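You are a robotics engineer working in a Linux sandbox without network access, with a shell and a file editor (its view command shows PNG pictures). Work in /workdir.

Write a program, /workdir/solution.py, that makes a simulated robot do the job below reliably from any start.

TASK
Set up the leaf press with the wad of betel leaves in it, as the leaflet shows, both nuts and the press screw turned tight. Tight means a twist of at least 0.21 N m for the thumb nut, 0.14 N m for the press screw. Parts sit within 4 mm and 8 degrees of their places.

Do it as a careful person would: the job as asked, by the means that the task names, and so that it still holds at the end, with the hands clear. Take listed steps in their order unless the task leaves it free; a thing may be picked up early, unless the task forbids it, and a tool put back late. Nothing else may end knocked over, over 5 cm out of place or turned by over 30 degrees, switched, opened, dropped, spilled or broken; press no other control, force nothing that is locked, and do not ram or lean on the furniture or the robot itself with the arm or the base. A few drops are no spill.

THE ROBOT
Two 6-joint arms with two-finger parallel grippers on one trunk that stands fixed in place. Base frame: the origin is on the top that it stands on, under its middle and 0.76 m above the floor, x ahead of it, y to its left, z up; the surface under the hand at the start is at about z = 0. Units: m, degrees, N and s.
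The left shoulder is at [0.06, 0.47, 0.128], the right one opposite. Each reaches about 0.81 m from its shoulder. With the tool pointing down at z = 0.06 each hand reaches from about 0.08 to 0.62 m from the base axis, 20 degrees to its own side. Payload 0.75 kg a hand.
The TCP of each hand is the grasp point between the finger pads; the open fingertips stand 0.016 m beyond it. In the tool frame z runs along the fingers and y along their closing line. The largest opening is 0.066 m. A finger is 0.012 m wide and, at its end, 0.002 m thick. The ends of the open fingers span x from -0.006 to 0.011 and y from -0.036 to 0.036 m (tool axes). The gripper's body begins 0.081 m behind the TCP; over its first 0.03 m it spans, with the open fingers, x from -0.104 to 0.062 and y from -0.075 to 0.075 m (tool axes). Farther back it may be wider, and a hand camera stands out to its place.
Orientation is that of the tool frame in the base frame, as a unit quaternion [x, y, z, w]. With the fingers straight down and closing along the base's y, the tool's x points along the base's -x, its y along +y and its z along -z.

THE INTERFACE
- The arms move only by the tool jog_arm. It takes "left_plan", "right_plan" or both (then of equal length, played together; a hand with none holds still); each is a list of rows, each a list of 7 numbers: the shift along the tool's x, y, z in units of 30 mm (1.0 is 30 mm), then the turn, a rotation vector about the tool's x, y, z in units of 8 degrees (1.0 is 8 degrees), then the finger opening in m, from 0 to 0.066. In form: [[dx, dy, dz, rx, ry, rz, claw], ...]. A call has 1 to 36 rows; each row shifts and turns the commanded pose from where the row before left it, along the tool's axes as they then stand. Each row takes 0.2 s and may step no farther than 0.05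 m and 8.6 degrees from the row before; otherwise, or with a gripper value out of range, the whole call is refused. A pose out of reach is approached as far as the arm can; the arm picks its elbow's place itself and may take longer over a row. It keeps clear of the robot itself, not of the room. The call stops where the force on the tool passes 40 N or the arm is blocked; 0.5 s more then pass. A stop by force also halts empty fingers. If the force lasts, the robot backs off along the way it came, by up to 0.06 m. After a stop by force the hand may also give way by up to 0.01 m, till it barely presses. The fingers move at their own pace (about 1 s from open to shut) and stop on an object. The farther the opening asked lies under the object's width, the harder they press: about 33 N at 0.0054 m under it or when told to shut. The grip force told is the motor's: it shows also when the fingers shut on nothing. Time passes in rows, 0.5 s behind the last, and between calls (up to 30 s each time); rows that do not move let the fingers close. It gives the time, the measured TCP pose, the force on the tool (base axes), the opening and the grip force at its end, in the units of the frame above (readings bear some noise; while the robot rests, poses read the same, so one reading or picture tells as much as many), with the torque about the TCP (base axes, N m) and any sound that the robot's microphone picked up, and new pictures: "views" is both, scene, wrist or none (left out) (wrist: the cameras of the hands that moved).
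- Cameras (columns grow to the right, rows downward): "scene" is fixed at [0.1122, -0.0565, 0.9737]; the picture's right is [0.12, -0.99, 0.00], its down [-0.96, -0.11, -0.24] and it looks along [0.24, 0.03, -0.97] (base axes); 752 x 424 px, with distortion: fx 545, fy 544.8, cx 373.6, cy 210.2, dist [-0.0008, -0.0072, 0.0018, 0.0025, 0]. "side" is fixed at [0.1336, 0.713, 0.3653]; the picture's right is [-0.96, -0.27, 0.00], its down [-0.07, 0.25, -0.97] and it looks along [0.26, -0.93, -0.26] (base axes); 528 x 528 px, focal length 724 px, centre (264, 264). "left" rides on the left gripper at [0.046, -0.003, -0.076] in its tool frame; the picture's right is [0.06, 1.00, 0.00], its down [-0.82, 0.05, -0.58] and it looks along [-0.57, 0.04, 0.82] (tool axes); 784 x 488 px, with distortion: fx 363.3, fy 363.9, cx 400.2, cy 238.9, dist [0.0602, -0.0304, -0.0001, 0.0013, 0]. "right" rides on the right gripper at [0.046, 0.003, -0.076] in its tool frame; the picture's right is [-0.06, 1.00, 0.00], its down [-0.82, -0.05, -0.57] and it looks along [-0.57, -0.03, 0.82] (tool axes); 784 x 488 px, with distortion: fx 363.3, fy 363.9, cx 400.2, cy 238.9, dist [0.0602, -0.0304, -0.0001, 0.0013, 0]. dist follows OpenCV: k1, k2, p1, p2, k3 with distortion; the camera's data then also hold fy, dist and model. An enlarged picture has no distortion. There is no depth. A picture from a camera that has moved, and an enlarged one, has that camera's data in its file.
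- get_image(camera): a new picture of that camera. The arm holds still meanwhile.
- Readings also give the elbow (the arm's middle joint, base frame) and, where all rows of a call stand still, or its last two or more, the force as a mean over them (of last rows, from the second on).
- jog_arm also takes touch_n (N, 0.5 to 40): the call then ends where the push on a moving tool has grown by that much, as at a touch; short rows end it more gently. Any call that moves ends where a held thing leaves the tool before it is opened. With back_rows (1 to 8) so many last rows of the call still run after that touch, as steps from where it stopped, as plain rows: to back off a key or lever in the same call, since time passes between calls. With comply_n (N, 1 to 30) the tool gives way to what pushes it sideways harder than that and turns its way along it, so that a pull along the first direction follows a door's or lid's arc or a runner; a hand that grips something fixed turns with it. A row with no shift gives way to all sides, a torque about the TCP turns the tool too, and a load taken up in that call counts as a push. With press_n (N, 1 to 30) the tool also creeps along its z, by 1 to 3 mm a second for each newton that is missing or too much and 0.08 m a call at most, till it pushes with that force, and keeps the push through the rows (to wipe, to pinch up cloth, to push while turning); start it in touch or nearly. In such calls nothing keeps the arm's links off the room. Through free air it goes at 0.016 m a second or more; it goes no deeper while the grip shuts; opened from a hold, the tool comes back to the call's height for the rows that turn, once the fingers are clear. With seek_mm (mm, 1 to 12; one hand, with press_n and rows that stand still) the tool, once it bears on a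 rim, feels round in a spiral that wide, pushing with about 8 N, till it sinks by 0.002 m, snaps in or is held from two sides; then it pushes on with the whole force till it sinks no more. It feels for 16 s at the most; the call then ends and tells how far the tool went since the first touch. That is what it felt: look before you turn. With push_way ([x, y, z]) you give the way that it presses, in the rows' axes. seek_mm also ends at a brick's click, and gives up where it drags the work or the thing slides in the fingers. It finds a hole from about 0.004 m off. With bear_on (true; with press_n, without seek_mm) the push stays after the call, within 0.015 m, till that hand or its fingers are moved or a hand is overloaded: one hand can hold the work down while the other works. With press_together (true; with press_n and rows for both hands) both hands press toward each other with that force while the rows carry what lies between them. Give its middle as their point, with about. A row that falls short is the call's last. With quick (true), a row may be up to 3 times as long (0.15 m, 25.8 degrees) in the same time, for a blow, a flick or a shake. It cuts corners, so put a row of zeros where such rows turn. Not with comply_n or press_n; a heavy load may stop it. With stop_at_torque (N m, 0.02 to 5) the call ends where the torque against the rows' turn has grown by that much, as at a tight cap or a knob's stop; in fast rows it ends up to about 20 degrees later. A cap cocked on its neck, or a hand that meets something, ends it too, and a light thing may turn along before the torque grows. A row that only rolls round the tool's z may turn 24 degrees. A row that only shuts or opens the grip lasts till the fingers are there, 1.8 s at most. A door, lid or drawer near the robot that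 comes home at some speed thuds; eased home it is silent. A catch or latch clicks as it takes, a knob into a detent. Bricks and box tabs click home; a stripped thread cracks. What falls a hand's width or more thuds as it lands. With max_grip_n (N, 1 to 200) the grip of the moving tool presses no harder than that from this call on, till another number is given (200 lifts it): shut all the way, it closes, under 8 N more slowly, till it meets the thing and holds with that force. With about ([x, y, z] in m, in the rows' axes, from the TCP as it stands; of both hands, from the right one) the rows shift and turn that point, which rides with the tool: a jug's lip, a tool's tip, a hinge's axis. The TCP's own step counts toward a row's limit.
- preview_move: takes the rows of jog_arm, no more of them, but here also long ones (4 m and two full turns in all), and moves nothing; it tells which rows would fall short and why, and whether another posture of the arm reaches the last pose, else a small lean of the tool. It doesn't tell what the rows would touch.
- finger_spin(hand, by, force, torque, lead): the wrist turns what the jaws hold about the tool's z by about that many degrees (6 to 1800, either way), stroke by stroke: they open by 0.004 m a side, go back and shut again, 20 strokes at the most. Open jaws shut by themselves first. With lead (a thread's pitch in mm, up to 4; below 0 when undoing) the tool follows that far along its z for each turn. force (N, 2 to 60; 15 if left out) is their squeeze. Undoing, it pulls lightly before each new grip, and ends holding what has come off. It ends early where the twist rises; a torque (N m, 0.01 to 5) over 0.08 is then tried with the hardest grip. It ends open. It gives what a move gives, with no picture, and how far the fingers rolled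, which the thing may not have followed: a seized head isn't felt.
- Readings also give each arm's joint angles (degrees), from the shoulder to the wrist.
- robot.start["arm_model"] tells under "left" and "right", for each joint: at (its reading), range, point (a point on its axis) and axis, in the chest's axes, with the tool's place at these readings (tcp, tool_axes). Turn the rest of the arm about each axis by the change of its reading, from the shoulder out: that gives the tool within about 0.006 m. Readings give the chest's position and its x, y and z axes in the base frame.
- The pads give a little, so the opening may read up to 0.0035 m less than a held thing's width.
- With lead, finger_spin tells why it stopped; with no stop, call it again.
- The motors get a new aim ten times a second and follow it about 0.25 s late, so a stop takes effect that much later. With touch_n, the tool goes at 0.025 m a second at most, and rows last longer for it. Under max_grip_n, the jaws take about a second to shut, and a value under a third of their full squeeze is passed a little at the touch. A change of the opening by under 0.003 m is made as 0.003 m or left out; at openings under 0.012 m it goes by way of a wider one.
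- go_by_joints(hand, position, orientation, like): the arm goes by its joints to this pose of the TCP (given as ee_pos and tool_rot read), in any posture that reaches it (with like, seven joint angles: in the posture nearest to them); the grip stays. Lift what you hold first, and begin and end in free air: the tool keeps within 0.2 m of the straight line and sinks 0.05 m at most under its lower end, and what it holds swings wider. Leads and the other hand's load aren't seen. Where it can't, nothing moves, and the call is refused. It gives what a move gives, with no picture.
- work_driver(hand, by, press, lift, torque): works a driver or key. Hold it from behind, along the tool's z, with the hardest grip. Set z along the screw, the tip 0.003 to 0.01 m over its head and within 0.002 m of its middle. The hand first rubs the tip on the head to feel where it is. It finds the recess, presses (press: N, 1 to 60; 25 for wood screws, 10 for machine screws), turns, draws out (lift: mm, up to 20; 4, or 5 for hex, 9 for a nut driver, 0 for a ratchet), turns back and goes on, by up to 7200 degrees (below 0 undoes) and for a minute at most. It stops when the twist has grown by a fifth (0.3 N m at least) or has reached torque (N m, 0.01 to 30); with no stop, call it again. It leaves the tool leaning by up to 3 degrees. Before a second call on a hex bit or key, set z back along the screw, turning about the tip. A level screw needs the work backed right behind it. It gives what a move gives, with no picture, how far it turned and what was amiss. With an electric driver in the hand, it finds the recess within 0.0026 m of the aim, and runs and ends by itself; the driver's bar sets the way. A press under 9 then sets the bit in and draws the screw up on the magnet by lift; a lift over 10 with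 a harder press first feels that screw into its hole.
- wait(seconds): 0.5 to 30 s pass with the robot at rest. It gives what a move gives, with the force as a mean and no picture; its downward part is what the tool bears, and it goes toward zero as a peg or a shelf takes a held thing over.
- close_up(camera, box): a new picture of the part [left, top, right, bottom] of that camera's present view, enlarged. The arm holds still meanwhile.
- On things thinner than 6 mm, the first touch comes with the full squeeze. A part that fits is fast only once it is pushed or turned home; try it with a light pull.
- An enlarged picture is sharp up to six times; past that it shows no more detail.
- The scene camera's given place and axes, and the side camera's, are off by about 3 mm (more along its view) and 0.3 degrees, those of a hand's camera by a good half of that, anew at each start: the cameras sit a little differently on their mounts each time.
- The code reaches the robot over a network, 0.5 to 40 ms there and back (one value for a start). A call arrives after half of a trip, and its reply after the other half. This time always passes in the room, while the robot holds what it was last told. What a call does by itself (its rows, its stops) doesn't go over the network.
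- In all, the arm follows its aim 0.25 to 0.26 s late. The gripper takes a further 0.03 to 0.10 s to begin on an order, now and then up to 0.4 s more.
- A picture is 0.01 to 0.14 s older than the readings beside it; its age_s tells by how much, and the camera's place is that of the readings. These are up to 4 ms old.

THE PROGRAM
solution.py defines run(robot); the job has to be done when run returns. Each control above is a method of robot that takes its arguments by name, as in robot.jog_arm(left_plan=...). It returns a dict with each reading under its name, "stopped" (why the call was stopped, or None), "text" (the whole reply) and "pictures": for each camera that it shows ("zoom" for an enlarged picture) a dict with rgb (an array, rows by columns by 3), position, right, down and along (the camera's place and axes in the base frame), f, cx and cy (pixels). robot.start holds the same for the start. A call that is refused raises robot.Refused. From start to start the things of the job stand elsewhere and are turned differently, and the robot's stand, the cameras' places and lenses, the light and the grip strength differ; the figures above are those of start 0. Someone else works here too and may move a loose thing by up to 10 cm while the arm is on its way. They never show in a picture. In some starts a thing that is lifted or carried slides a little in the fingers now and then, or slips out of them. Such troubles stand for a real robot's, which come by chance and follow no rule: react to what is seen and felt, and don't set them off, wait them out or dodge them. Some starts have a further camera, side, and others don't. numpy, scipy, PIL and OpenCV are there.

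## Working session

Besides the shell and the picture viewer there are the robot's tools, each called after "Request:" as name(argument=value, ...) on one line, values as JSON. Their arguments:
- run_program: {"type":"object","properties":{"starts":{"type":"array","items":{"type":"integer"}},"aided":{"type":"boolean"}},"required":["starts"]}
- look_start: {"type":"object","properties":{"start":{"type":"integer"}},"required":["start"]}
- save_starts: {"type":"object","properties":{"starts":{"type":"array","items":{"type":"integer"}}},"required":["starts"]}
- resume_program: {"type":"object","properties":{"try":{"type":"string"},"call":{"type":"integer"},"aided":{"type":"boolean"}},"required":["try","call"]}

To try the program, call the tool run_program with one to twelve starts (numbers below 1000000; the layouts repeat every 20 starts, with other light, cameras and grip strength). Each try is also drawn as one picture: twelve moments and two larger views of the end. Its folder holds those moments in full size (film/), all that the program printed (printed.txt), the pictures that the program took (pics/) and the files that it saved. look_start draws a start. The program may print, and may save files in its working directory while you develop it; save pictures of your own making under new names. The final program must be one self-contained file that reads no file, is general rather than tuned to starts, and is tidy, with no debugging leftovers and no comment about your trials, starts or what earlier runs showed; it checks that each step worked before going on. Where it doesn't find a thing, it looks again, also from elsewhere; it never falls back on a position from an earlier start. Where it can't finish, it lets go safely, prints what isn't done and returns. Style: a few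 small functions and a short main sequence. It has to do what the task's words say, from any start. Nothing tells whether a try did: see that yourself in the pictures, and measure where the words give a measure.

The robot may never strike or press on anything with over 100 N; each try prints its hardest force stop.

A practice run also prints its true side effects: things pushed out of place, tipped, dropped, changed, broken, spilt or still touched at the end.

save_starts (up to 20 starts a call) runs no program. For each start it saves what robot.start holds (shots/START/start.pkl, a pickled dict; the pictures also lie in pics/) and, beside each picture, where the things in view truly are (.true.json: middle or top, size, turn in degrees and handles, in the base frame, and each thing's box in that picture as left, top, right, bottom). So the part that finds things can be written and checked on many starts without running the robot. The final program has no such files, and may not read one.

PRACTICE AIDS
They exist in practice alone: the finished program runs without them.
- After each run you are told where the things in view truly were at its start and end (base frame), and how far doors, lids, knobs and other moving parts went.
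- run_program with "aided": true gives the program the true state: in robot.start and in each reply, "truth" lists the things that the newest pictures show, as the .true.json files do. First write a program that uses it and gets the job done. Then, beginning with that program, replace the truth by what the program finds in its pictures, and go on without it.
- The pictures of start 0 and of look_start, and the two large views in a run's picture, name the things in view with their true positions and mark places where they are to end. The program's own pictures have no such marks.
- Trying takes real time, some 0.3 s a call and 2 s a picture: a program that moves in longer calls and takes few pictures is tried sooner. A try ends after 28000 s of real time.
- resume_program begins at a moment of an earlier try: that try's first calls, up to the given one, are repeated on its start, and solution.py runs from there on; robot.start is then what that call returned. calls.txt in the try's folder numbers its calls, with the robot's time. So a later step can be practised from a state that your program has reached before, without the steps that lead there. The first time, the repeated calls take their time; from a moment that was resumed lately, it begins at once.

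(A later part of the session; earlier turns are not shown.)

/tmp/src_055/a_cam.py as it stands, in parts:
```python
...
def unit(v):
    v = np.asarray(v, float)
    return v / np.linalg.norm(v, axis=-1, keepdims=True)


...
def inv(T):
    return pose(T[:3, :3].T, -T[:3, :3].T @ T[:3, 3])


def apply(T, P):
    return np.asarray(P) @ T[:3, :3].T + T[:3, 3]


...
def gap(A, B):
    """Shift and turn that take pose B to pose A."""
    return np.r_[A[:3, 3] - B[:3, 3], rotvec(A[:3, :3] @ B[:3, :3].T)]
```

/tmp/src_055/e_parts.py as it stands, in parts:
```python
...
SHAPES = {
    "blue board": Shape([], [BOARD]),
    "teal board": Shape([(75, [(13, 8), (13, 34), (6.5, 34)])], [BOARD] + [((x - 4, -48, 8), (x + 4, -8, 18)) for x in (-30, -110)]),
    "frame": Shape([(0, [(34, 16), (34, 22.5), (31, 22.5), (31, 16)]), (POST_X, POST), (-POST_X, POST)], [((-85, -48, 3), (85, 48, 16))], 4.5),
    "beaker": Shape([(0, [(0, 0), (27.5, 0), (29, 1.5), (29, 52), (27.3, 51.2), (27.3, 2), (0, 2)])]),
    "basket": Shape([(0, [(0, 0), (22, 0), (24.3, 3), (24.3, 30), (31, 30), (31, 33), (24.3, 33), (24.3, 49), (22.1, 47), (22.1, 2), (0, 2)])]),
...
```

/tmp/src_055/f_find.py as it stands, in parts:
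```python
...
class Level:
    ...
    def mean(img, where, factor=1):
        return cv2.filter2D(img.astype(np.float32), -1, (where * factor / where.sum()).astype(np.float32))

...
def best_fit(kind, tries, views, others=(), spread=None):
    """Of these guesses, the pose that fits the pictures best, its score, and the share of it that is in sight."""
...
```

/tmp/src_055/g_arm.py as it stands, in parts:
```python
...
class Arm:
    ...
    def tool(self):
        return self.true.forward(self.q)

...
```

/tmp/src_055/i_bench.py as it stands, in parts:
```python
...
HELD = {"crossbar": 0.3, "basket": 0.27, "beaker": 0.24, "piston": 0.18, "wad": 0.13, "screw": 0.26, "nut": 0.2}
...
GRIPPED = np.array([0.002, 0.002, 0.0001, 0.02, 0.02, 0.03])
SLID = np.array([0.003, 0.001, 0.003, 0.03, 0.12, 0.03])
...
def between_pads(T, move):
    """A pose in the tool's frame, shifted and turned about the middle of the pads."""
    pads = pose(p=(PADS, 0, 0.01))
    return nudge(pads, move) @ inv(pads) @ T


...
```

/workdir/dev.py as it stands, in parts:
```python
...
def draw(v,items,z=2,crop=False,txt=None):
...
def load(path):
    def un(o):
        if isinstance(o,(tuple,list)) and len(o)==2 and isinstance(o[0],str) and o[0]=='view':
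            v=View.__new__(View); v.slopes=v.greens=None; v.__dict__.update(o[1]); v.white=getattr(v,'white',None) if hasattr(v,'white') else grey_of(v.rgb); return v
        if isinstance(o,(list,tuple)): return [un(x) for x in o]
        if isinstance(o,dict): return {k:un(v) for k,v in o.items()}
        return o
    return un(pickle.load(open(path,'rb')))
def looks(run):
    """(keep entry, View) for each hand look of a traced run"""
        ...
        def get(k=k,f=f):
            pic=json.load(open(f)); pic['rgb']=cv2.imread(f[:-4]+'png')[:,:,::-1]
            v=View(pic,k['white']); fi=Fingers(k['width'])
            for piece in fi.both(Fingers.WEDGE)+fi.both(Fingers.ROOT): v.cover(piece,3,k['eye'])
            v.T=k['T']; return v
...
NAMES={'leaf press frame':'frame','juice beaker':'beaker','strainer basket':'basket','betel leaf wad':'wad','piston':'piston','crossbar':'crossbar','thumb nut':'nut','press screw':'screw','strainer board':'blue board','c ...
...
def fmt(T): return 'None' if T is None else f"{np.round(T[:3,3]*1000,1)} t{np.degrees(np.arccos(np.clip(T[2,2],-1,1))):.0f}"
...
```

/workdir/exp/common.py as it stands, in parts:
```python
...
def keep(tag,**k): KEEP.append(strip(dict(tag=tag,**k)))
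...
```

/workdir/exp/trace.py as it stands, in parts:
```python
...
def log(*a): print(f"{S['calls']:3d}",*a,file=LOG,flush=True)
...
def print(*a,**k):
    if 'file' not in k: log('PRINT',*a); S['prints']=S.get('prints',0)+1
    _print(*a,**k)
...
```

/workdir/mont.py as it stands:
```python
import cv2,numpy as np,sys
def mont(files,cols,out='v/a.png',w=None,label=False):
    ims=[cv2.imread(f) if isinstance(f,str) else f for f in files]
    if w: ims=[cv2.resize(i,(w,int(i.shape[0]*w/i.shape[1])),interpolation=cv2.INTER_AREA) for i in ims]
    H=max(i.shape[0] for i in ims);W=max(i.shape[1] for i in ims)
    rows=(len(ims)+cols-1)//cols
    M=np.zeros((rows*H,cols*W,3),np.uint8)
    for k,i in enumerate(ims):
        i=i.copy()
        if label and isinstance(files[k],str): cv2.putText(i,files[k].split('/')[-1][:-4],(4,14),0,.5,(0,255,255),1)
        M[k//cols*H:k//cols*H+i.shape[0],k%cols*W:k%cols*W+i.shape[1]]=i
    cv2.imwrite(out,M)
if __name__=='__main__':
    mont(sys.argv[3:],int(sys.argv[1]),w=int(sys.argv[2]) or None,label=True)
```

Request:
run_program(starts=[141,149,156,157,158,159], aided=true)

```text
start 141: the program ran to its end; ended at 343 s after 240 calls; force stops 0; side effects: none; picture: runs/055_start141/film.png
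truly, at the start (base frame, m): leaf press frame middle [0.248, 0.055, 0.072], turned -96.0 degrees; juice beaker middle [0.17, 0.271, 0.034], turned -171.0 degrees; strainer basket middle [0.265, 0.208, 0.033], turned -23.0 degrees; betel leaf wad middle [0.355, 0.25, 0.017], turned -90.0 degrees; piston middle [0.44, 0.214, 0.03], turned -7.0 degrees; crossbar middle [0.248, -0.137, 0.015], turned 95.0 degrees; thumb nut middle [0.346, -0.171, 0.015], turned 7.0 degrees; thumb nut middle [0.401, -0.073, 0.01], turned -13.0 degrees; press screw middle [0.318, -0.087, 0.02], turned -78.0 degrees; strainer board middle [0.305, 0.25, 0.004], turned -90.0 degrees; crossbar board middle [0.305, -0.132, 0.017], turned -91.0 degrees; steel cup of fennel seeds middle [0.33, -0.25, 0.02], turned -90.0 degrees; steel cup of rock sugar middle [0.42, -0.255, 0.02], turned -90.0 degrees; fresh betel leaf middle [0.347, 0.416, 0.005], its own corners [[0.309, 0.455, 0.005], [0.295, 0.406, 0.006], [0.352, 0.39, 0.005], [0.366, 0.437, 0.004]], 100% lying open; leaflet middle [0.592, -0.005, 0.133], turned -93.0 degrees; glass bowl middle [0.595, 0.298, 0.027], turned 22.0 degrees
truly, at the end (base frame, m): leaf press frame middle [0.248, 0.055, 0.072], turned -96.0 degrees; juice beaker middle [0.249, 0.057, 0.042], turned -123.0 degrees; strainer basket middle [0.249, 0.058, 0.063], turned -24.0 degrees; betel leaf wad middle [0.25, 0.055, 0.051], turned -101.0 degrees; piston middle [0.399, 0.033, 0.022], turned -21.0 degrees; crossbar middle [0.248, -0.137, 0.015], turned 95.0 degrees; thumb nut middle [0.346, -0.171, 0.015], turned 7.0 degrees; thumb nut middle [0.401, -0.073, 0.01], turned -13.0 degrees; press screw middle [0.318, -0.087, 0.02], turned -78.0 degrees;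 fresh betel leaf middle [0.271, 0.455, 0.005], its own corners [[0.247, 0.398, 0.004], [0.305, 0.404, 0.005], [0.275, 0.52, 0.004], [0.271, 0.52, 0.004]], 100% lying open; side plate middle [0.26, -0.535, 0.01], turned -90.0 degrees; steel thali middle [0.32, 0.46, 0.012], turned -90.0 degrees; fresh betel leaf middle [0.349, 0.494, 0.005], its own corners [[0.291, 0.511, 0.004], [0.306, 0.452, 0.006], [0.362, 0.462, 0.005], [0.345, 0.529, 0.004]], 100% lying open; fresh betel leaf middle [0.347, 0.416, 0.005], its own corners [[0.309, 0.455, 0.005], [0.295, 0.406, 0.006], [0.352, 0.39, 0.005], [0.366, 0.437, 0.004]], 100% lying open; steel cup of cardamom pods middle [0.365, -0.335, 0.02], turned -90.0 degrees; lid middle [0.51, -0.55, 0.059], turned -12.0 degrees
Trying again: the piston has slid in the fingers.
Trying again: the piston has slid in the fingers.
Trying again: the piston has slid in the fingers.
Trying again: the piston has slid in the fingers.
Trying again: the piston has slid in the fingers.
Stopped: the piston has slid in the fingers. Not done: piston, crossbar, nut, nut, screw

start 149: the program ran to its end; ended at 1344 s after 817 calls; force stops 0; side effects: none; picture: runs/055_start149/film.png
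truly, at the start (base frame, m): leaf press frame middle [0.259, -0.1, 0.072], turned -106.0 degrees; juice beaker middle [0.152, 0.082, 0.034], turned 126.0 degrees; strainer basket middle [0.272, 0.035, 0.031], turned 6.0 degrees; betel leaf wad middle [0.352, 0.069, 0.017], turned 24.0 degrees; piston middle [0.418, 0.083, 0.03], turned -115.0 degrees; crossbar middle [0.183, -0.353, 0.013], turned 170.0 degrees; thumb nut middle [0.324, -0.309, 0.015], turned -173.0 degrees; thumb nut middle [0.248, -0.237, 0.015], turned 24.0 degrees; press screw middle [0.422, -0.29, 0.029], turned -73.0 degrees; strainer board middle [0.303, 0.098, 0.004], turned -88.0 degrees; crossbar board middle [0.296, -0.291, 0.017], turned -91.0 degrees; steel cup of fennel seeds middle [0.33, -0.4, 0.02], turned -90.0 degrees; steel cup of rock sugar middle [0.42, -0.405, 0.02], turned -90.0 degrees; leaflet middle [0.597, -0.143, 0.133], turned -92.0 degrees; steel cup of cardamom pods middle [0.365, -0.485, 0.02], turned -90.0 degrees; fresh betel leaf middle [0.347, 0.266, 0.005], its own corners [[0.309, 0.305, 0.005], [0.295, 0.256, 0.006], [0.352, 0.24, 0.005], [0.366, 0.287, 0.004]], 100% lying open
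truly, at the end (base frame, m): leaf press frame middle [0.265, -0.108, 0.072], turned -113.0 degrees; juice beaker middle [0.265, -0.108, 0.042], turned 49.0 degrees; strainer basket middle [0.266, -0.108, 0.063], turned 109.0 degrees; betel leaf wad middle [0.264, -0.109, 0.051], turned 14.0 degrees; piston middle [0.265, -0.108, 0.082], turned 141.0 degrees; crossbar middle [0.265, -0.109, 0.124], turned -113.0 degrees; thumb nut middle [0.241, -0.165, 0.134], turned -143.0 degrees; thumb nut middle [0.289, -0.051, 0.134], turned -3.0 degrees; press screw middle [0.265, -0.109, 0.138], turned -79.0 degrees; steel cup of fennel seeds middle [0.33, -0.4, 0.02], turned -90.0 degrees; napkin middle [0.26, 0.535, 0.002], its own corners [[0.183, 0.603, 0.001], [0.182, 0.597, 0.002], [0.187, 0.598, 0.003], [0.189, 0.6, 0.004]], 27% lying open; steel cup of cardamom pods middle [0.365, -0.485, 0.02], turned -90.0 degrees; fresh betel leaf middle [0.349, 0.344, 0.005], its own corners [[0.291, 0.361, 0.004], [0.306, 0.302, 0.006], [0.362, 0.312, 0.005], [0.345, 0.379, 0.004]], 100% lying open; steel cup of rock sugar middle [0.42, -0.405, 0.02], turned -90.0 degrees; steel thali middle [0.32, 0.31, 0.012], turned -90.0 degrees; fresh betel leaf middle [0.271, 0.305, 0.005], its own corners [[0.247, 0.248, 0.004], [0.305, 0.254, 0.005], [0.275, 0.37, 0.004], [0.271, 0.37, 0.004]], 100% lying open

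start 156: the program ran to its end; ended at 1411 s after 867 calls; force stops 0; side effects: none; picture: runs/055_start156/film.png
truly, at the start (base frame, m): leaf press frame middle [0.301, -0.105, 0.072], turned -99.0 degrees; juice beaker middle [0.232, 0.09, 0.034], turned -41.0 degrees; strainer basket middle [0.335, 0.036, 0.03], turned 83.0 degrees; betel leaf wad middle [0.409, 0.074, 0.017], turned 31.0 degrees; piston middle [0.354, 0.125, 0.03], turned 179.0 degrees; crossbar middle [0.205, -0.331, 0.019], turned -10.0 degrees; thumb nut middle [0.267, -0.252, 0.015], turned -15.0 degrees; thumb nut middle [0.511, -0.248, 0.015], turned -162.0 degrees; press screw middle [0.404, -0.19, 0.031], turned 43.0 degrees; crossbar board middle [0.355, -0.288, 0.017], turned -90.0 degrees; strainer board middle [0.358, 0.099, 0.004], turned -90.0 degrees; steel cup of fennel seeds middle [0.38, -0.4, 0.02], turned -90.0 degrees; steel cup of rock sugar middle [0.47, -0.405, 0.02], turned -90.0 degrees; leaflet middle [0.646, -0.129, 0.133], turned -92.0 degrees; steel cup of cardamom pods middle [0.415, -0.485, 0.02], turned -90.0 degrees; fresh betel leaf middle [0.397, 0.266, 0.005], its own corners [[0.359, 0.305, 0.005], [0.345, 0.256, 0.006], [0.402, 0.24, 0.005], [0.416, 0.287, 0.004]], 100% lying open
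truly, at the end (base frame, m): leaf press frame middle [0.3, -0.111, 0.072], turned -102.0 degrees; juice beaker middle [0.301, -0.11, 0.042], turned -152.0 degrees; strainer basket middle [0.302, -0.111, 0.063], turned 125.0 degrees; betel leaf wad middle [0.301, -0.112, 0.051], turned -58.0 degrees; piston middle [0.302, -0.111, 0.082], turned 123.0 degrees; crossbar middle [0.3, -0.11, 0.124], turned -102.0 degrees; thumb nut middle [0.288, -0.172, 0.134], turned -23.0 degrees; thumb nut middle [0.313, -0.05, 0.134], turned -124.0 degrees; press screw middle [0.3, -0.11, 0.138], turned 121.0 degrees; napkin middle [0.31, 0.535, 0.002], its own corners [[0.233, 0.603, 0.001], [0.232, 0.597, 0.002], [0.237, 0.598, 0.003], [0.239, 0.6, 0.004]], 27% lying open; steel cup of fennel seeds middle [0.38, -0.4, 0.02], turned -90.0 degrees; steel cup of cardamom pods middle [0.415, -0.485, 0.02], turned -90.0 degrees; fresh betel leaf middle [0.399, 0.344, 0.005], its own corners [[0.341, 0.361, 0.004], [0.356, 0.302, 0.006], [0.412, 0.312, 0.005], [0.395, 0.379, 0.004]], 100% lying open; fresh betel leaf middle [0.321, 0.305, 0.005], its own corners [[0.297, 0.248, 0.004], [0.355, 0.254, 0.005], [0.325, 0.37, 0.004], [0.321, 0.37, 0.004]], 100% lying open; steel thali middle [0.37, 0.31, 0.012], turned -90.0 degrees; crossbar board middle [0.354, -0.286, 0.017], turned -89.0 degrees

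start 157: the program ran to its end; ended at 1377 s after 831 calls; force stops 0; side effects: none; picture: runs/055_start157/film.png
truly, at the start (base frame, m): leaf press frame middle [0.296, -0.051, 0.072], turned -112.0 degrees; juice beaker middle [0.189, 0.117, 0.034], turned 93.0 degrees; strainer basket middle [0.296, 0.136, 0.033], turned -89.0 degrees; betel leaf wad middle [0.364, 0.12, 0.017], turned 173.0 degrees; piston middle [0.44, 0.138, 0.03], turned -89.0 degrees; crossbar middle [0.197, -0.296, 0.016], turned 0.0 degrees; thumb nut middle [0.154, -0.176, 0.008], turned -31.0 degrees; thumb nut middle [0.438, -0.285, 0.015], turned 89.0 degrees; press screw middle [0.341, -0.2, 0.029], turned 103.0 degrees; strainer board middle [0.32, 0.136, 0.004], turned -89.0 degrees; crossbar board middle [0.305, -0.238, 0.017], turned -90.0 degrees; steel cup of fennel seeds middle [0.33, -0.35, 0.02], turned -90.0 degrees; fresh betel leaf middle [0.347, 0.316, 0.005], its own corners [[0.309, 0.355, 0.005], [0.295, 0.306, 0.006], [0.352, 0.29, 0.005], [0.366, 0.337, 0.004]], 100% lying open; steel cup of rock sugar middle [0.42, -0.355, 0.02], turned -90.0 degrees; fresh betel leaf middle [0.271, 0.355, 0.005], its own corners [[0.247, 0.298, 0.004], [0.305, 0.304, 0.005], [0.275, 0.42, 0.004], [0.271, 0.42, 0.004]], 100% lying open; leaflet middle [0.599, -0.105, 0.133], turned -91.0 degrees
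truly, at the end (base frame, m): leaf press frame middle [0.298, -0.052, 0.072], turned -114.0 degrees; juice beaker middle [0.298, -0.052, 0.042], turned -60.0 degrees; strainer basket middle [0.298, -0.051, 0.063], turned -103.0 degrees; betel leaf wad middle [0.297, -0.05, 0.051], turned 101.0 degrees; piston middle [0.299, -0.051, 0.082], turned -45.0 degrees; crossbar middle [0.298, -0.053, 0.124], turned -114.0 degrees; thumb nut middle [0.273, -0.109, 0.134], turned -169.0 degrees; thumb nut middle [0.324, 0.004, 0.134], turned 136.0 degrees; press screw middle [0.298, -0.053, 0.138], turned 12.0 degrees; steel cup of cardamom pods middle [0.365, -0.435, 0.02], turned -90.0 degrees; fresh betel leaf middle [0.349, 0.394, 0.005], its own corners [[0.291, 0.411, 0.004], [0.306, 0.352, 0.006], [0.362, 0.362, 0.005], [0.345, 0.429, 0.004]], 100% lying open; napkin middle [0.26, 0.585, 0.002], its own corners [[0.183, 0.653, 0.001], [0.182, 0.647, 0.002], [0.187, 0.648, 0.003], [0.189, 0.65, 0.004]], 27% lying open; fresh betel leaf middle [0.271, 0.355, 0.005], its own corners [[0.247, 0.298, 0.004], [0.305, 0.304, 0.005], [0.275, 0.42, 0.004], [0.271, 0.42, 0.004]], 100% lying open; steel thali middle [0.32, 0.36, 0.012], turned -90.0 degrees; steel cup of fennel seeds middle [0.33, -0.35, 0.02], turned -90.0 degrees; side plate middle [0.26, -0.635, 0.01], turned -90.0 degrees
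Trying again: the nut left the fingers.
Trying again: the nut isn't where it was.

start 158: the program ran to its end; ended at 1239 s after 729 calls; force stops 0; side effects: none; picture: runs/055_start158/film.png
truly, at the start (base frame, m): leaf press frame middle [0.248, 0.052, 0.072], turned -85.0 degrees; juice beaker middle [0.167, 0.209, 0.034], turned 96.0 degrees; strainer basket middle [0.258, 0.244, 0.033], turned -66.0 degrees; betel leaf wad middle [0.341, 0.202, 0.017], turned -117.0 degrees; piston middle [0.448, 0.243, 0.03], turned 119.0 degrees; crossbar middle [0.228, -0.169, 0.025], turned 3.0 degrees; thumb nut middle [0.179, -0.112, 0.015], turned -87.0 degrees; thumb nut middle [0.424, -0.115, 0.015], turned 84.0 degrees; press screw middle [0.246, -0.07, 0.018], turned 146.0 degrees; crossbar board middle [0.296, -0.137, 0.017], turned -87.0 degrees; strainer board middle [0.308, 0.237, 0.004], turned -94.0 degrees; steel cup of fennel seeds middle [0.33, -0.25, 0.02], turned -90.0 degrees; leaflet middle [0.598, -0.001, 0.133], turned -88.0 degrees; steel cup of rock sugar middle [0.42, -0.255, 0.02], turned -90.0 degrees; fresh betel leaf middle [0.347, 0.416, 0.005], its own corners [[0.309, 0.455, 0.005], [0.295, 0.406, 0.006], [0.352, 0.39, 0.005], [0.366, 0.437, 0.004]], 100% lying open; fresh betel leaf middle [0.271, 0.455, 0.005], its own corners [[0.247, 0.398, 0.004], [0.305, 0.404, 0.005], [0.274, 0.52, 0.004], [0.271, 0.52, 0.004]], 100% lying open
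truly, at the end (base frame, m): leaf press frame middle [0.248, 0.052, 0.072], turned -86.0 degrees; juice beaker middle [0.248, 0.053, 0.042], turned 170.0 degrees; strainer basket middle [0.249, 0.053, 0.063], turned -82.0 degrees; betel leaf wad middle [0.248, 0.052, 0.051], turned -132.0 degrees; piston middle [0.248, 0.052, 0.082], turned 124.0 degrees; crossbar middle [0.249, 0.052, 0.124], turned -86.0 degrees; thumb nut middle [0.243, 0.114, 0.134], turned -111.0 degrees; thumb nut middle [0.253, -0.01, 0.134], turned 101.0 degrees; press screw middle [0.249, 0.052, 0.138], turned 122.0 degrees; fresh betel leaf middle [0.271, 0.455, 0.005], its own corners [[0.247, 0.398, 0.004], [0.305, 0.404, 0.005], [0.274, 0.52, 0.004], [0.271, 0.52, 0.004]], 100% lying open; side plate middle [0.26, -0.535, 0.01], turned -90.0 degrees; steel thali middle [0.32, 0.46, 0.012], turned -90.0 degrees; fresh betel leaf middle [0.349, 0.494, 0.005], its own corners [[0.291, 0.511, 0.004], [0.306, 0.452, 0.006], [0.362, 0.462, 0.005], [0.345, 0.529, 0.004]], 100% lying open; fresh betel leaf middle [0.347, 0.416, 0.005], its own corners [[0.309, 0.455, 0.005], [0.295, 0.406, 0.006], [0.352, 0.39, 0.005], [0.366, 0.437, 0.004]], 100% lying open; steel cup of cardamom pods middle [0.365, -0.335, 0.02], turned -90.0 degrees; napkin middle [0.26, 0.685, 0.002], its own corners [[0.183, 0.753, 0.001], [0.182, 0.747, 0.002], [0.187, 0.748, 0.003], [0.189, 0.75, 0.004]], 27% lying open
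Trying again: the piston has slid in the fingers.
Trying again: the screw left the fingers.

start 159: the program ran to its end; ended at 1382 s after 896 calls; force stops 0; side effects: none; picture: runs/055_start159/film.png
truly, at the start (base frame, m): leaf press frame middle [0.25, -0.059, 0.072], turned 80.0 degrees; juice beaker middle [0.249, 0.131, 0.034], turned -86.0 degrees; strainer basket middle [0.343, 0.096, 0.033], turned -29.0 degrees; betel leaf wad middle [0.428, 0.126, 0.017], turned -14.0 degrees; piston middle [0.483, 0.146, 0.03], turned -86.0 degrees; crossbar middle [0.281, -0.261, 0.025], turned -1.0 degrees; thumb nut middle [0.487, -0.281, 0.015], turned 50.0 degrees; thumb nut middle [0.279, -0.188, 0.015], turned 114.0 degrees; press screw middle [0.398, -0.217, 0.029], turned 141.0 degrees; strainer board middle [0.364, 0.138, 0.004], turned -86.0 degrees; crossbar board middle [0.351, -0.234, 0.017], turned -91.0 degrees; steel cup of fennel seeds middle [0.38, -0.35, 0.02], turned -90.0 degrees; fresh betel leaf middle [0.397, 0.316, 0.005], its own corners [[0.359, 0.355, 0.005], [0.345, 0.306, 0.006], [0.402, 0.29, 0.005], [0.416, 0.337, 0.004]], 100% lying open; leaflet middle [0.653, -0.08, 0.133], turned -91.0 degrees; fresh betel leaf middle [0.321, 0.355, 0.005], its own corners [[0.297, 0.298, 0.004], [0.355, 0.304, 0.005], [0.325, 0.42, 0.004], [0.321, 0.42, 0.004]], 100% lying open; steel cup of rock sugar middle [0.47, -0.355, 0.02], turned -90.0 degrees
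truly, at the end (base frame, m): leaf press frame middle [0.25, -0.059, 0.072], turned 80.0 degrees; juice beaker middle [0.249, -0.06, 0.042], turned -108.0 degrees; strainer basket middle [0.25, -0.06, 0.063], turned -49.0 degrees; betel leaf wad middle [0.251, -0.06, 0.051], turned 71.0 degrees; piston middle [0.25, -0.06, 0.082], turned -147.0 degrees; crossbar middle [0.249, -0.059, 0.124], turned 80.0 degrees; thumb nut middle [0.239, -0.12, 0.134], turned 79.0 degrees; thumb nut middle [0.26, 0.002, 0.134], turned 94.0 degrees; press screw middle [0.249, -0.059, 0.138], turned 128.0 degrees; steel cup of cardamom pods middle [0.415, -0.435, 0.02], turned -90.0 degrees; fresh betel leaf middle [0.321, 0.355, 0.005], its own corners [[0.297, 0.298, 0.004], [0.355, 0.304, 0.005], [0.325, 0.42, 0.004], [0.321, 0.42, 0.004]], 100% lying open; fresh betel leaf middle [0.399, 0.394, 0.005], its own corners [[0.341, 0.411, 0.004], [0.356, 0.352, 0.006], [0.412, 0.362, 0.005], [0.395, 0.429, 0.004]], 100% lying open; steel cup of fennel seeds middle [0.38, -0.35, 0.02], turned -90.0 degrees; steel thali middle [0.37, 0.36, 0.012], turned -90.0 degrees; side plate middle [0.31, -0.635, 0.01], turned -90.0 degrees; fresh betel leaf middle [0.397, 0.316, 0.005], its own corners [[0.359, 0.355, 0.005], [0.345, 0.306, 0.006], [0.402, 0.29, 0.005], [0.416, 0.337, 0.004]], 100% lying open
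Trying again: the basket has slid in the fingers.
Trying again: the fingers missed the nut.
Trying again: the nut doesn't go in.
Trying again: the nut doesn't go in.
```

```bash
cd /workdir && n=$(grep "MOUNT piston" runs/055_start141/log.txt | awk '{print $1}'); W=190 ./lg 055_start141 $n 260 | grep -v "   search" | head -90
```

```text
177   look l look_at learnt [-0.2 -0.1 -0.3][0.0 0.0 -0.0] | wad [250, 55, 51] y-101 t0
177    fit settles wad 0.22/0.47 [0.6 -2.1 1.3][-0.0 0.0 0.0] 1
177    fit settles wad 0.21/0.49 [2.1 -7.7 -1.8][-0.0 0.0 39.1] 60
177  SETTLES True seen [0.6 -2.1 8.8] true [1.0 -3.0 -12.0] t0
177 === MOUNT piston t 247 cpu 77s
178   travel l look_at [406.0 247.5 113.9] tilt 0 miss [-0.7 0.0 0.5][0.1 0.1 0.1]
179   look l look_at learnt [-0.1 0.3 0.4][0.0 -0.0 0.1] | piston [440, 214, 30] y-6 t0
180   travel l look_at [453.1 263.6 113.9] tilt 0 miss [0.3 -0.1 0.7][0.2 -0.4 -0.3]
181   look l look_at learnt [-0.2 -0.4 0.1][-0.1 0.0 -0.1] | piston [440, 214, 30] y-6 t0
181  inspect piston 0.47 0.47 0.47 0.16 best [443.5 214.8 8.0] t0 y0 lost: []
181  route piston left lean 0 h32 SEAT 0.3s
182   travel l approach [442.8 212.1 91.9] tilt 0 miss [-1.6 0.5 0.3][0.0 0.3 0.2]
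183   look l approach learnt [0.0 -0.1 -0.2][-0.0 0.0 -0.0] | piston [440, 214, 30] y-6 t0
183    fit approach piston 0.44/1.00 [0.0 -0.1 0.2][-0.5 -0.4 -0.0] 1
193   ease left -0.2 [-0.7 -0.6 0.2][-0.2 0.2 -0.2] 27.8/0.7/3 22.0/0.6/3 16.2/0.9/3 10.3/0.9/2 1.8/2.2/1 1.5/1.0/2 0.1/1.5/3 5.3/1.5/-4 3.4/1.8/-0 -0.2/0.9/2
195   fingers clasp 0 -> 15.2 9.1 [0.0 -0.6 0.4][-0.2 0.0 0.2]
196   look l check_hand learnt [-0.1 -0.0 -0.3][0.1 0.0 -0.1] | piston [440, 214, 30] y-7 t0
196    fit check_hand piston 0.33/0.68 [-0.3 -0.0 -0.0][-0.0 -0.1 -0.0] 1
197  route piston left lean 0 h32 SEAT 0.0s
198   travel l lower [251.7 56.4 163.6] tilt 0 miss [1.2 -2.8 2.1][-0.5 0.3 0.2]
199   look l check_hand learnt [0.2 0.2 -0.2][0.1 0.0 0.1] | piston [249, 61, 135] y-18 t1
199    fit check_hand piston 0.43/0.68 [-0.1 0.1 0.0][0.1 -0.3 0.0] 1
199    sight [-0.1 0.0 0.0][-0.0 -0.0 -0.0] 
202   ease left 0.0 [-0.2 -0.0 -0.0][-0.1 -0.3 -0.2] 8.2/1.0/2 3.2/2.0/2 0.0/0.2/2
203   look l check_hand learnt [0.2 -0.2 0.2][-0.1 -0.0 0.0] | piston [250, 57, 121] y-18 t1
203 PRINT Trying again: the piston has slid in the fingers.
205  route piston left lean 8 h32 SEAT 0.0s
206   travel l lower [247.9 51.4 163.0] tilt 8 miss [-3.0 -1.2 3.6][-0.5 0.7 -0.2]
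207   look l check_hand learnt [-0.1 0.1 0.1][-0.0 0.0 -0.1] | piston [251, 57, 134] y-21 t9
207 PRINT Trying again: the piston has slid in the fingers.
209  route piston left lean 15 h32 SEAT 0.0s
210   travel l lower [247.8 45.8 162.5] tilt 15 miss [-1.1 -2.1 -1.5][-0.2 0.8 0.1]
211   look l check_hand learnt [0.0 0.0 -0.3][-0.0 0.0 0.0] | piston [249, 56, 139] y-7 t16
211    fit slid piston 0.22/0.85 [3.1 -1.7 4.1][2.2 5.2 0.5] 6
211    fit slid piston 0.39/0.75 [32.2 -2.4 3.7][-0.0 50.3 -0.0] 84
211 PRINT Trying again: the piston has slid in the fingers.
213  route piston left lean 8 h24 stand [400.0 33.1 0.0] t0 y0 2.6s
214   travel l lower [392.7 23.5 68.3] tilt 8 miss [-3.2 -0.1 2.0][-0.2 0.2 -0.3]
215   look l check_hand learnt [-0.5 0.3 0.1][0.1 0.1 0.1] | piston [397, 27, 41] y-35 t8
215    fit slid piston 0.23/0.72 [-5.8 1.3 -5.0][1.3 -13.0 0.3] 6
215    fit slid piston 0.13/0.78 [34.9 2.0 -0.2][0.5 62.5 0.2] 84
215 PRINT Trying again: the piston has slid in the fingers.
217  route piston left lean 21 h18 stand [400.0 33.1 0.0] t0 y0 2.5s
218   travel l lower [390.2 23.8 61.9] tilt 21 miss [-2.8 -1.0 1.8][-0.3 0.3 0.2]
219   look l check_hand learnt [0.1 -0.1 -0.0][-0.0 -0.0 0.0] | piston [399, 31, 36] y-36 t21
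219    fit slid piston 0.23/0.80 [4.2 2.5 2.5][-1.1 12.5 -0.3] 6
219    fit slid piston 0.26/0.75 [20.5 1.8 16.5][-0.3 58.2 -0.2] 84
219 PRINT Trying again: the piston has slid in the fingers.
221  route piston left lean 8 h21 stand [400.0 33.1 0.0] t0 y0 2.6s
222   travel l lower [391.0 27.4 65.8] tilt 8 miss [-1.1 -0.1 5.6][-0.8 0.0 0.2]
223   look l check_hand learnt [0.1 0.1 0.2][-0.0 0.0 0.0] | piston [394, 31, 35] y-35 t9
223    fit slid piston 0.41/0.65 [-2.5 -1.5 9.3][-1.0 7.2 -0.0] 6
223 PRINT Stopped: the piston has slid in the fingers. Not done: piston, crossbar, nut, nut, screw
226   travel l lower [398.2 30.5 76.2] tilt 1 miss [-2.4 -0.6 4.0][-0.4 0.2 0.2]
227   look l check_hand learnt [-0.0 -0.1 -0.1][0.0 -0.0 -0.0] | piston [399, 33, 46] y-20 t2
227    fit slid piston 0.25/0.67 [0.3 0.1 0.4][-0.4 0.6 -0.0] 6
227    fit check_hand piston 0.24/0.67 [0.3 0.1 0.0][-0.2 0.2 -0.0] 1
230   ease left -0.5 [0.1 0.9 0.5][0.3 0.0 -0.1] 4.8/0.6/0 4.8/0.4/1 -0.5/0.9/2
231   look l check_hand learnt [0.1 0.1 -0.1][0.0 0.0 -0.0] | piston [397, 31, 33] y-20 t1
231    fit check_hand piston 0.34/0.67 [-0.2 -0.1 0.0][-0.0 0.1 0.0] 1
233   ease left -0.2 [-0.3 -2.1 0.2][-0.3 0.0 -0.1] 4.7/0.9/3 -0.2/2.1/3
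235   ease left 4.3 [-1.6 -1.1 -4.3][-0.1 0.6 -0.0] 4.7/1.5/5 4.3/1.9/8
237   fingers put 19 -> 19.2 0.1 [0.6 0.5 -0.2][0.2 -0.3 0.1]
238   fingers put 26 -> 26.2 0.1 [0.1 -0.1 0.1][-0.0 0.0 -0.0]
240   travel l use [250.0 470.1 270.0] tilt 0 miss [1.8 -2.0 1.0][0.8 0.6 0.1]
240 END cpu 102s mem 394
```

```bash
cd /workdir && cat > t1.py <<'E'
from dev import *
ims=[]
L=list(looks('055_start141'))
for i,(k,g) in enumerate(L):
    if k['call'] in (196,199,203,207):
        v=g(); v.T=k['eye']
        for j in (0,1):
            ih=L[i+j][0]['held'][1]
            ims.append(draw(v,[(SHAPES['piston'],ih)],3,crop=300,txt=f"{k['call']} {'after' if j else 'before'}"))
            print(k['call'],j,fmt(ih))
mont(ims,4)
E
./py t1.py; grep -H "has slid" runs/0[3-5]*/log.txt | awk '{print $1,$2,$6,$7}' | sed 's/runs.//;s/.log.txt//' | tr '\n' ';'
```

```text
196 0 [ 2.90 -0.10 49.00] t180
196 1 [ 2.60 -0.20 49.00] t180
199 0 [ 2.60 -0.20 49.00] t180
199 1 [ 2.50 -0.10 49.00] t180
203 0 [ 2.50 -0.10 49.00] t180
203 1 [ 2.10 -0.10 49.20] t172
207 0 [ 2.10 -0.10 49.20] t172
207 1 [ 1.00 -0.10 49.90] t165
032_start50: 82 the basket;033_start58:394 PRINT nut has;034_start44:123 PRINT wad has;034_start47:660 PRINT screw has;036_start91:1025 PRINT slid in;039_start100:606 PRINT screw has;039_start101:201 PRINT crossbar has;051_start128:155 PRINT wad has;053_start144:291 PRINT crossbar has;055_start141:203 PRINT piston has;055_start141:207 PRINT piston has;055_start141:211 PRINT piston has;055_start141:215 PRINT piston has;055_start141:219 PRINT piston has;055_start141:223 PRINT has slid;055_start158:168 PRINT piston has;055_start159: 69 the basket;
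```

View /workdir/v/a.png

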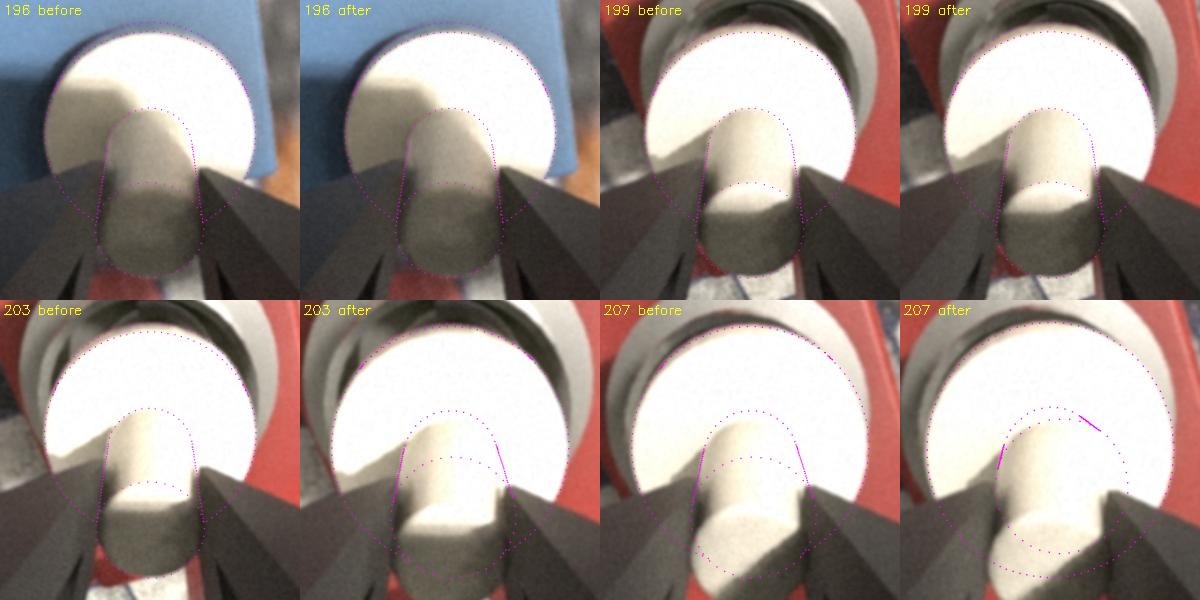

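```bash
cd /workdir && cat > t_hand.py <<'E'
# candidates of check_hand on recorded looks, with the truth: t_hand.py part(0/1)
from dev import *
import re
out=[]; runs=[r for r in sorted(os.listdir('runs')) if int(r[:3])>=25 and os.path.exists(f'runs/{r}/cloth.pkl') and os.path.exists(f'runs/{r}/keep.pkl')]
for run in runs[int(sys.argv[1])::2]:
    txt=open(f'runs/{run}/log.txt').read()
    if 'MOUNT beaker' not in txt: continue
    who={int(m[0]):m[1] for m in re.findall(r'^ *(\d+)   look . (\w+)',txt,re.M)}
    L=list(looks(run)); A,Bp=[],[]
    def true_of(k,kind,m):
        ts=[t for t in k['truth'] if NAMES.get(t['name'])==kind]
        return min(ts,key=lambda t:np.linalg.norm(m-t['centre'])) if ts else None
    first=lambda i:not L[i-1][0]['held']
    for i,(k,g) in enumerate(L):
        if k['held'] and first(i) and k['held'][0]!='screw':
            m=apply(k['T']@inv(k['eye'])@k['held'][1],SHAPES[k['held'][0]].middle); t=true_of(k,k['held'][0],m)
            if t and np.linalg.norm(m-t['centre'])<.03: A.append(t['centre']); Bp.append(m)
    if len(A)<4: continue
    A,Bp=np.array(A),np.array(Bp); a,b=(A-A.mean(0))[:,:2]@(1,1j),(Bp-Bp.mean(0))[:,:2]@(1,1j); r=(b*a.conj()).sum()/(a*a.conj()).sum()
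    def mine(c):
        z=((c-A.mean(0))[:2]@(1,1j))*r; return np.array([z.real+Bp[:,0].mean(),z.imag+Bp[:,1].mean(),c[2]])
    for i,(k,g) in enumerate(L):
        if not k['held'] or first(i) or who.get(k['call'])!='check_hand': continue
        kind,ih=k['held']; tool=k['T']@inv(k['eye']); sh=SHAPES[kind]; t=true_of(k,kind,apply(tool@ih,sh.middle))
        if not t: continue
        own=g(); own.T=k['eye']
        def slid(shifts,turns):
            turns=(0,) if kind=='wad' else turns
            return best_fit(kind,[between_pads(ih,np.r_[x,0,z,0,a,0]) for x,z in shifts for a in turns],[own],spread=SLID)[:2]
        nearf=slid([(0,0),(0,.004)],(0,.2,-.2))
        far=nearf[1]<1.3*HELD[kind] and slid([(x,z) for x in(0,.005,-.005) for z in(0,.005,-.005,.01)],np.linspace(-.75,.75,7))
        kept=best_fit(kind,[ih],[own],spread=GRIPPED)[:2]
        out.append(dict(run=run,call=k['call'],kind=kind,ih=ih,tool=tool,eye=k['eye'],near=nearf,far=far,kept=kept,centre=mine(np.array(t['centre'])),tilt=t.get('tilt',0)))
    print(run,len(out),flush=True)
    pickle.dump(out,open(f'/tmp/hand{sys.argv[1]}.pkl','wb'))
E
export OMP_NUM_THREADS=1 OPENBLAS_NUM_THREADS=1; (./py t_hand.py 0 > /tmp/a.txt 2>&1 & ./py t_hand.py 1 > /tmp/b.txt 2>&1; wait); tail -2 /tmp/a.txt /tmp/b.txt
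```

```text
tail: option used in invalid context -- 2
```

```bash
cd /workdir && tail -n2 /tmp/a.txt; tail -n2 /tmp/b.txt; cat > t_hand2.py <<'E'
from dev import *
C=sum((pickle.load(open(f'/tmp/hand{i}.pkl','rb')) for i in(0,1)),[])
def err(c,ih):
    T=c['tool']@ih; m=apply(T,SHAPES[c['kind']].middle); tilt=np.degrees(np.arccos(np.clip(T[2,2],-1,1)))
    t=c['tilt']; return np.linalg.norm(m-c['centre'])*1000, min(abs(tilt-t),abs(tilt-abs(t-90)) if c['kind']=='screw' else 99,abs(180-tilt-t))
def old(c):
    (T,score),far,kind=c['near'],c['far'],c['kind']; sh=SHAPES[kind]
    seen=[unit(apply(p,sh.middle)-c['eye'][:3,3]) for p in(T,c['ih'])]
    if far and far[1]>1.15*score: T,score=far
    elif np.linalg.norm(seen[0]-seen[1])<.012 and np.linalg.norm(gap(T,c['ih'])[3:])<.06 and c['kept'][1]>.8*score: T=c['kept'][0]
    return T if score>HELD[kind] else c['ih']
if __name__=='__main__':
  print(len(C))
  for c in C:
    T=old(c); e0,e1,ek=err(c,c['ih']),err(c,T),err(c,c['kept'][0])
    if T is not c['kept'][0]:
        gk,gt=gap(c['kept'][0],c['ih']),gap(T,c['ih']); mid=SHAPES[c['kind']].middle
        print(c['run'][:3]+c['run'][9:].rjust(4),c['call'],c['kind'][:4],f"near {c['near'][1]:.2f} far {c['far'][1] if c['far'] else 0:.2f} kept {c['kept'][1]:.2f} | kept moved {np.linalg.norm(apply(c['kept'][0],mid)-apply(c['ih'],mid))*1000:.1f} | T moved {np.linalg.norm(apply(T,mid)-apply(c['ih'],mid))*1000:.1f}/{np.degrees(np.linalg.norm(gt[3:])):.0f} | err before {e0[0]:.1f}/{e0[1]:.0f} new {e1[0]:.1f}/{e1[1]:.0f} kept {ek[0]:.1f}/{ek[1]:.0f}")
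E
./py t_hand2.py
```

```text
055_start157 489
055_start159 518
055_start156 443
055_start158 464
982
025  26 711 scre near 0.55 far 0.00 kept 0.19 | kept moved 0.9 | T moved 2.9/7 | err before 4.0/7 new 1.3/0 kept 3.2/4
032  49 132 wad near 0.41 far 0.00 kept 0.39 | kept moved 1.2 | T moved 1.4/0 | err before 2.8/1 new 3.2/1 kept 2.9/1
032  49 398 nut near 0.23 far 0.27 kept 0.33 | kept moved 2.3 | T moved 10.8/8 | err before 3.3/0 new 10.4/8 kept 1.6/1
032  54 111 wad near 0.29 far 0.00 kept 0.23 | kept moved 0.2 | T moved 2.1/0 | err before 1.5/0 new 2.1/0 kept 1.4/0
032  54 115 wad near 0.28 far 0.00 kept 0.17 | kept moved 0.9 | T moved 4.1/0 | err before 1.6/0 new 4.8/0 kept 1.1/0
032  54 177 pist near 0.58 far 0.00 kept 0.23 | kept moved 0.5 | T moved 6.8/3 | err before 5.3/2 new 2.2/0 kept 5.2/2
032  54 180 pist near 0.56 far 0.00 kept 0.27 | kept moved 0.5 | T moved 6.6/2 | err before 6.7/3 new 0.2/1 kept 6.6/1
032  54 659 scre near 0.53 far 0.00 kept 0.29 | kept moved 0.1 | T moved 2.6/2 | err before 2.5/2 new 0.4/1 kept 2.6/2
032  54 664 scre near 0.53 far 0.00 kept 0.26 | kept moved 0.1 | T moved 2.8/2 | err before 3.0/2 new 0.6/0 kept 3.0/2
032  54 674 scre near 0.56 far 0.00 kept 0.34 | kept moved 0.6 | T moved 2.3/1 | err before 1.7/1 new 0.6/0 kept 1.3/0
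032  54 679 scre near 0.50 far 0.00 kept 0.28 | kept moved 0.1 | T moved 1.9/1 | err before 1.2/1 new 0.8/0 kept 1.2/1
033  59 116 wad near 0.38 far 0.00 kept 0.33 | kept moved 0.3 | T moved 4.9/0 | err before 1.8/1 new 5.7/1 kept 1.5/1
033  59 573 scre near 0.21 far 0.20 kept 0.17 | kept moved 0.4 | T moved 0.0/0 | err before 3.9/0 new 3.9/0 kept 3.5/0
033  59 576 scre near 0.20 far 0.23 kept 0.19 | kept moved 1.2 | T moved 0.0/0 | err before 4.0/1 new 4.0/1 kept 2.9/1
033  72 63 beak near 0.50 far 0.00 kept 0.26 | kept moved 1.6 | T moved 2.4/1 | err before 3.3/0 new 1.1/1 kept 1.9/2
033  72 555 nut near 0.52 far 0.00 kept 0.41 | kept moved 1.2 | T moved 2.4/1 | err before 4.6/0 new 2.4/1 kept 4.8/1
034  44 123 wad near 0.36 far 0.00 kept 0.33 | kept moved 0.4 | T moved 5.1/0 | err before 1.3/0 new 5.8/0 kept 1.0/0
034  44 261 cros near 0.25 far 0.25 kept 0.25 | kept moved 0.3 | T moved 0.0/0 | err before 0.9/4 new 0.9/4 kept 1.1/5
034  44 264 cros near 0.27 far 0.28 kept 0.26 | kept moved 0.2 | T moved 0.0/0 | err before 1.5/4 new 1.5/4 kept 1.3/4
034  78 641 scre near 0.23 far 0.25 kept 0.22 | kept moved 2.1 | T moved 0.0/0 | err before 2.0/0 new 2.0/0 kept 0.7/0
034  78 645 scre near 0.22 far 0.28 kept 0.22 | kept moved 2.1 | T moved 15.3/37 | err before 3.1/0 new 15.9/34 kept 1.2/0
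039 101 201 cros near 0.55 far 0.00 kept 0.15 | kept moved 1.8 | T moved 4.4/7 | err before 3.9/7 new 0.7/0 kept 4.1/6
039 117 220 cros near 0.50 far 0.00 kept 0.44 | kept moved 0.9 | T moved 2.8/3 | err before 2.5/4 new 3.5/4 kept 1.8/4
051 123 155 wad near 0.32 far 0.00 kept 0.32 | kept moved 1.8 | T moved 1.9/0 | err before 7.2/0 new 6.2/0 kept 6.4/0
051 123 682 scre near 0.46 far 0.00 kept 0.39 | kept moved 0.5 | T moved 0.6/4 | err before 1.4/0 new 1.0/0 kept 0.9/0
051 126 48 beak near 0.47 far 0.00 kept 0.33 | kept moved 0.4 | T moved 4.4/1 | err before 4.5/1 new 2.6/0 kept 4.4/0
053 144 119 wad near 0.38 far 0.00 kept 0.29 | kept moved 0.4 | T moved 1.7/0 | err before 1.4/0 new 3.0/0 kept 1.8/0
053 144 291 cros near 0.49 far 0.00 kept 0.46 | kept moved 0.5 | T moved 5.9/4 | err before 4.9/1 new 10.7/1 kept 4.9/1
053 152 109 wad near 0.37 far 0.00 kept 0.31 | kept moved 1.2 | T moved 1.5/0 | err before 2.2/0 new 2.8/0 kept 1.7/0
053 152 681 scre near 0.33 far 0.42 kept 0.40 | kept moved 0.3 | T moved 3.2/1 | err before 3.0/1 new 6.2/1 kept 3.0/1
053 154 669 scre near 0.23 far 0.23 kept 0.18 | kept moved 4.7 | T moved 0.0/0 | err before 8.3/2 new 8.3/2 kept 3.8/1
053 154 674 scre near 0.12 far 0.16 kept 0.11 | kept moved 3.7 | T moved 0.0/0 | err before 8.0/1 new 8.0/1 kept 4.7/0
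055 149 635 scre near 0.35 far 0.00 kept 0.34 | kept moved 2.5 | T moved 2.4/2 | err before 2.3/1 new 0.6/0 kept 1.1/1
055 157 217 cros near 0.59 far 0.00 kept 0.51 | kept moved 0.1 | T moved 4.7/0 | err before 1.7/1 new 6.3/2 kept 1.8/1
055 157 691 scre near 0.56 far 0.00 kept 0.27 | kept moved 0.6 | T moved 2.9/4 | err before 3.4/2 new 1.1/1 kept 3.5/2
055 159 69 bask near 0.55 far 0.00 kept 0.29 | kept moved 3.1 | T moved 5.4/3 | err before 5.8/3 new 1.4/0 kept 4.7/1
055 159 121 wad near 0.47 far 0.00 kept 0.37 | kept moved 0.1 | T moved 2.2/0 | err before 2.8/0 new 2.0/0 kept 2.8/0
055 159 270 cros near 0.61 far 0.00 kept 0.48 | kept moved 1.2 | T moved 2.1/0 | err before 2.6/1 new 0.7/1 kept 2.7/2
025  22 130 wad near 0.34 far 0.00 kept 0.24 | kept moved 1.0 | T moved 3.3/0 | err before 1.8/0 new 2.9/0 kept 1.1/0
025  22 452 nut near 0.44 far 0.00 kept 0.30 | kept moved 0.0 | T moved 1.3/6 | err before 1.4/8 new 2.1/2 kept 1.4/8
025  22 622 scre near 0.17 far 0.19 kept 0.16 | kept moved 0.4 | T moved 0.0/0 | err before 15.5/27 new 15.5/27 kept 15.7/26
025  22 626 scre near 0.19 far 0.19 kept 0.14 | kept moved 0.4 | T moved 0.0/0 | err before 15.1/26 new 15.1/26 kept 14.9/26
025  33 118 wad near 0.34 far 0.00 kept 0.22 | kept moved 1.7 | T moved 6.3/1 | err before 3.1/0 new 8.1/0 kept 1.6/1
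025  33 122 wad near 0.32 far 0.00 kept 0.22 | kept moved 0.6 | T moved 4.0/0 | err before 1.3/0 new 4.9/0 kept 1.2/0
032  50 82 bask near 0.55 far 0.00 kept 0.38 | kept moved 1.6 | T moved 3.0/6 | err before 2.6/6 new 1.1/1 kept 1.4/3
032  57 75 bask near 0.58 far 0.00 kept 0.30 | kept moved 1.0 | T moved 3.2/0 | err before 4.7/1 new 3.8/1 kept 5.3/0
033  58 394 nut near 0.44 far 0.00 kept 0.21 | kept moved 1.5 | T moved 1.4/8 | err before 0.7/8 new 1.8/0 kept 1.8/8
033  71 198 cros near 0.59 far 0.00 kept 0.52 | kept moved 0.5 | T moved 1.2/4 | err before 1.0/3 new 0.8/0 kept 1.0/1
033  77 255 cros near 0.52 far 0.00 kept 0.42 | kept moved 1.7 | T moved 2.2/1 | err before 3.2/1 new 1.4/1 kept 3.6/2
034  91 221 pist near 0.61 far 0.00 kept 0.59 | kept moved 1.3 | T moved 1.3/1 | err before 1.0/0 new 1.1/0 kept 1.1/0
034  91 798 pist near 0.49 far 0.00 kept 0.30 | kept moved 0.1 | T moved 2.5/0 | err before 2.0/0 new 1.2/0 kept 2.0/0
034  97 226 cros near 0.38 far 0.49 kept 0.32 | kept moved 1.8 | T moved 15.5/12 | err before 12.0/4 new 9.1/5 kept 12.6/5
039 100 121 wad near 0.41 far 0.00 kept 0.31 | kept moved 0.1 | T moved 1.7/0 | err before 0.9/0 new 1.0/0 kept 0.8/0
039 100 203 cros near 0.59 far 0.00 kept 0.38 | kept moved 1.3 | T moved 3.0/1 | err before 3.7/0 new 1.0/1 kept 3.7/2
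039 100 281 nut near 0.62 far 0.00 kept 0.57 | kept moved 1.4 | T moved 1.4/0 | err before 0.7/0 new 1.0/0 kept 0.8/0
039 100 606 scre near 0.21 far 0.47 kept 0.17 | kept moved 1.3 | T moved 5.2/1 | err before 4.3/1 new 1.0/1 kept 3.1/0
039 116 203 pist near 0.46 far 0.00 kept 0.47 | kept moved 1.5 | T moved 2.4/1 | err before 2.3/0 new 1.3/1 kept 2.4/0
039 116 248 cros near 0.64 far 0.00 kept 0.42 | kept moved 1.6 | T moved 3.6/2 | err before 2.6/1 new 1.2/0 kept 2.8/1
051 122 160 wad near 0.29 far 0.00 kept 0.30 | kept moved 0.4 | T moved 5.0/0 | err before 2.1/0 new 5.4/0 kept 1.8/0
051 125 122 wad near 0.39 far 0.00 kept 0.26 | kept moved 0.6 | T moved 2.6/0 | err before 1.8/1 new 4.2/1 kept 1.8/1
051 128 155 wad near 0.31 far 0.00 kept 0.34 | kept moved 0.4 | T moved 5.1/0 | err before 1.0/1 new 6.0/1 kept 1.1/1
053 153 130 wad near 0.43 far 0.00 kept 0.38 | kept moved 1.5 | T moved 2.2/0 | err before 0.8/0 new 2.3/0 kept 2.0/0
055 141 30 beak near 0.41 far 0.00 kept 0.32 | kept moved 0.9 | T moved 1.8/2 | err before 2.5/2 new 0.9/0 kept 1.9/2
055 141 203 pist near 0.42 far 0.00 kept 0.40 | kept moved 0.1 | T moved 2.5/8 | err before 0.3/1 new 2.6/7 kept 0.3/1
055 141 207 pist near 0.31 far 0.00 kept 0.42 | kept moved 0.2 | T moved 2.0/7 | err before 2.6/8 new 4.6/3 kept 2.8/9
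055 141 211 pist near 0.22 far 0.39 kept 0.20 | kept moved 0.4 | T moved 9.6/7 | err before 4.1/15 new 9.4/8 kept 4.5/16
055 141 215 pist near 0.23 far 0.13 kept 0.09 | kept moved 4.0 | T moved 4.3/13 | err before 9.7/8 new 12.0/5 kept 9.8/7
055 141 219 pist near 0.23 far 0.26 kept 0.15 | kept moved 3.4 | T moved 2.5/13 | err before 12.6/21 new 11.5/8 kept 14.4/20
055 141 223 pist near 0.41 far 0.00 kept 0.24 | kept moved 2.3 | T moved 10.7/7 | err before 11.0/8 new 0.9/1 kept 10.1/8
055 158 168 pist near 0.44 far 0.00 kept 0.29 | kept moved 2.5 | T moved 6.5/5 | err before 4.7/2 new 2.2/1 kept 4.8/2
055 158 217 cros near 0.62 far 0.00 kept 0.50 | kept moved 2.0 | T moved 2.5/1 | err before 1.1/0 new 1.5/0 kept 2.1/1
```

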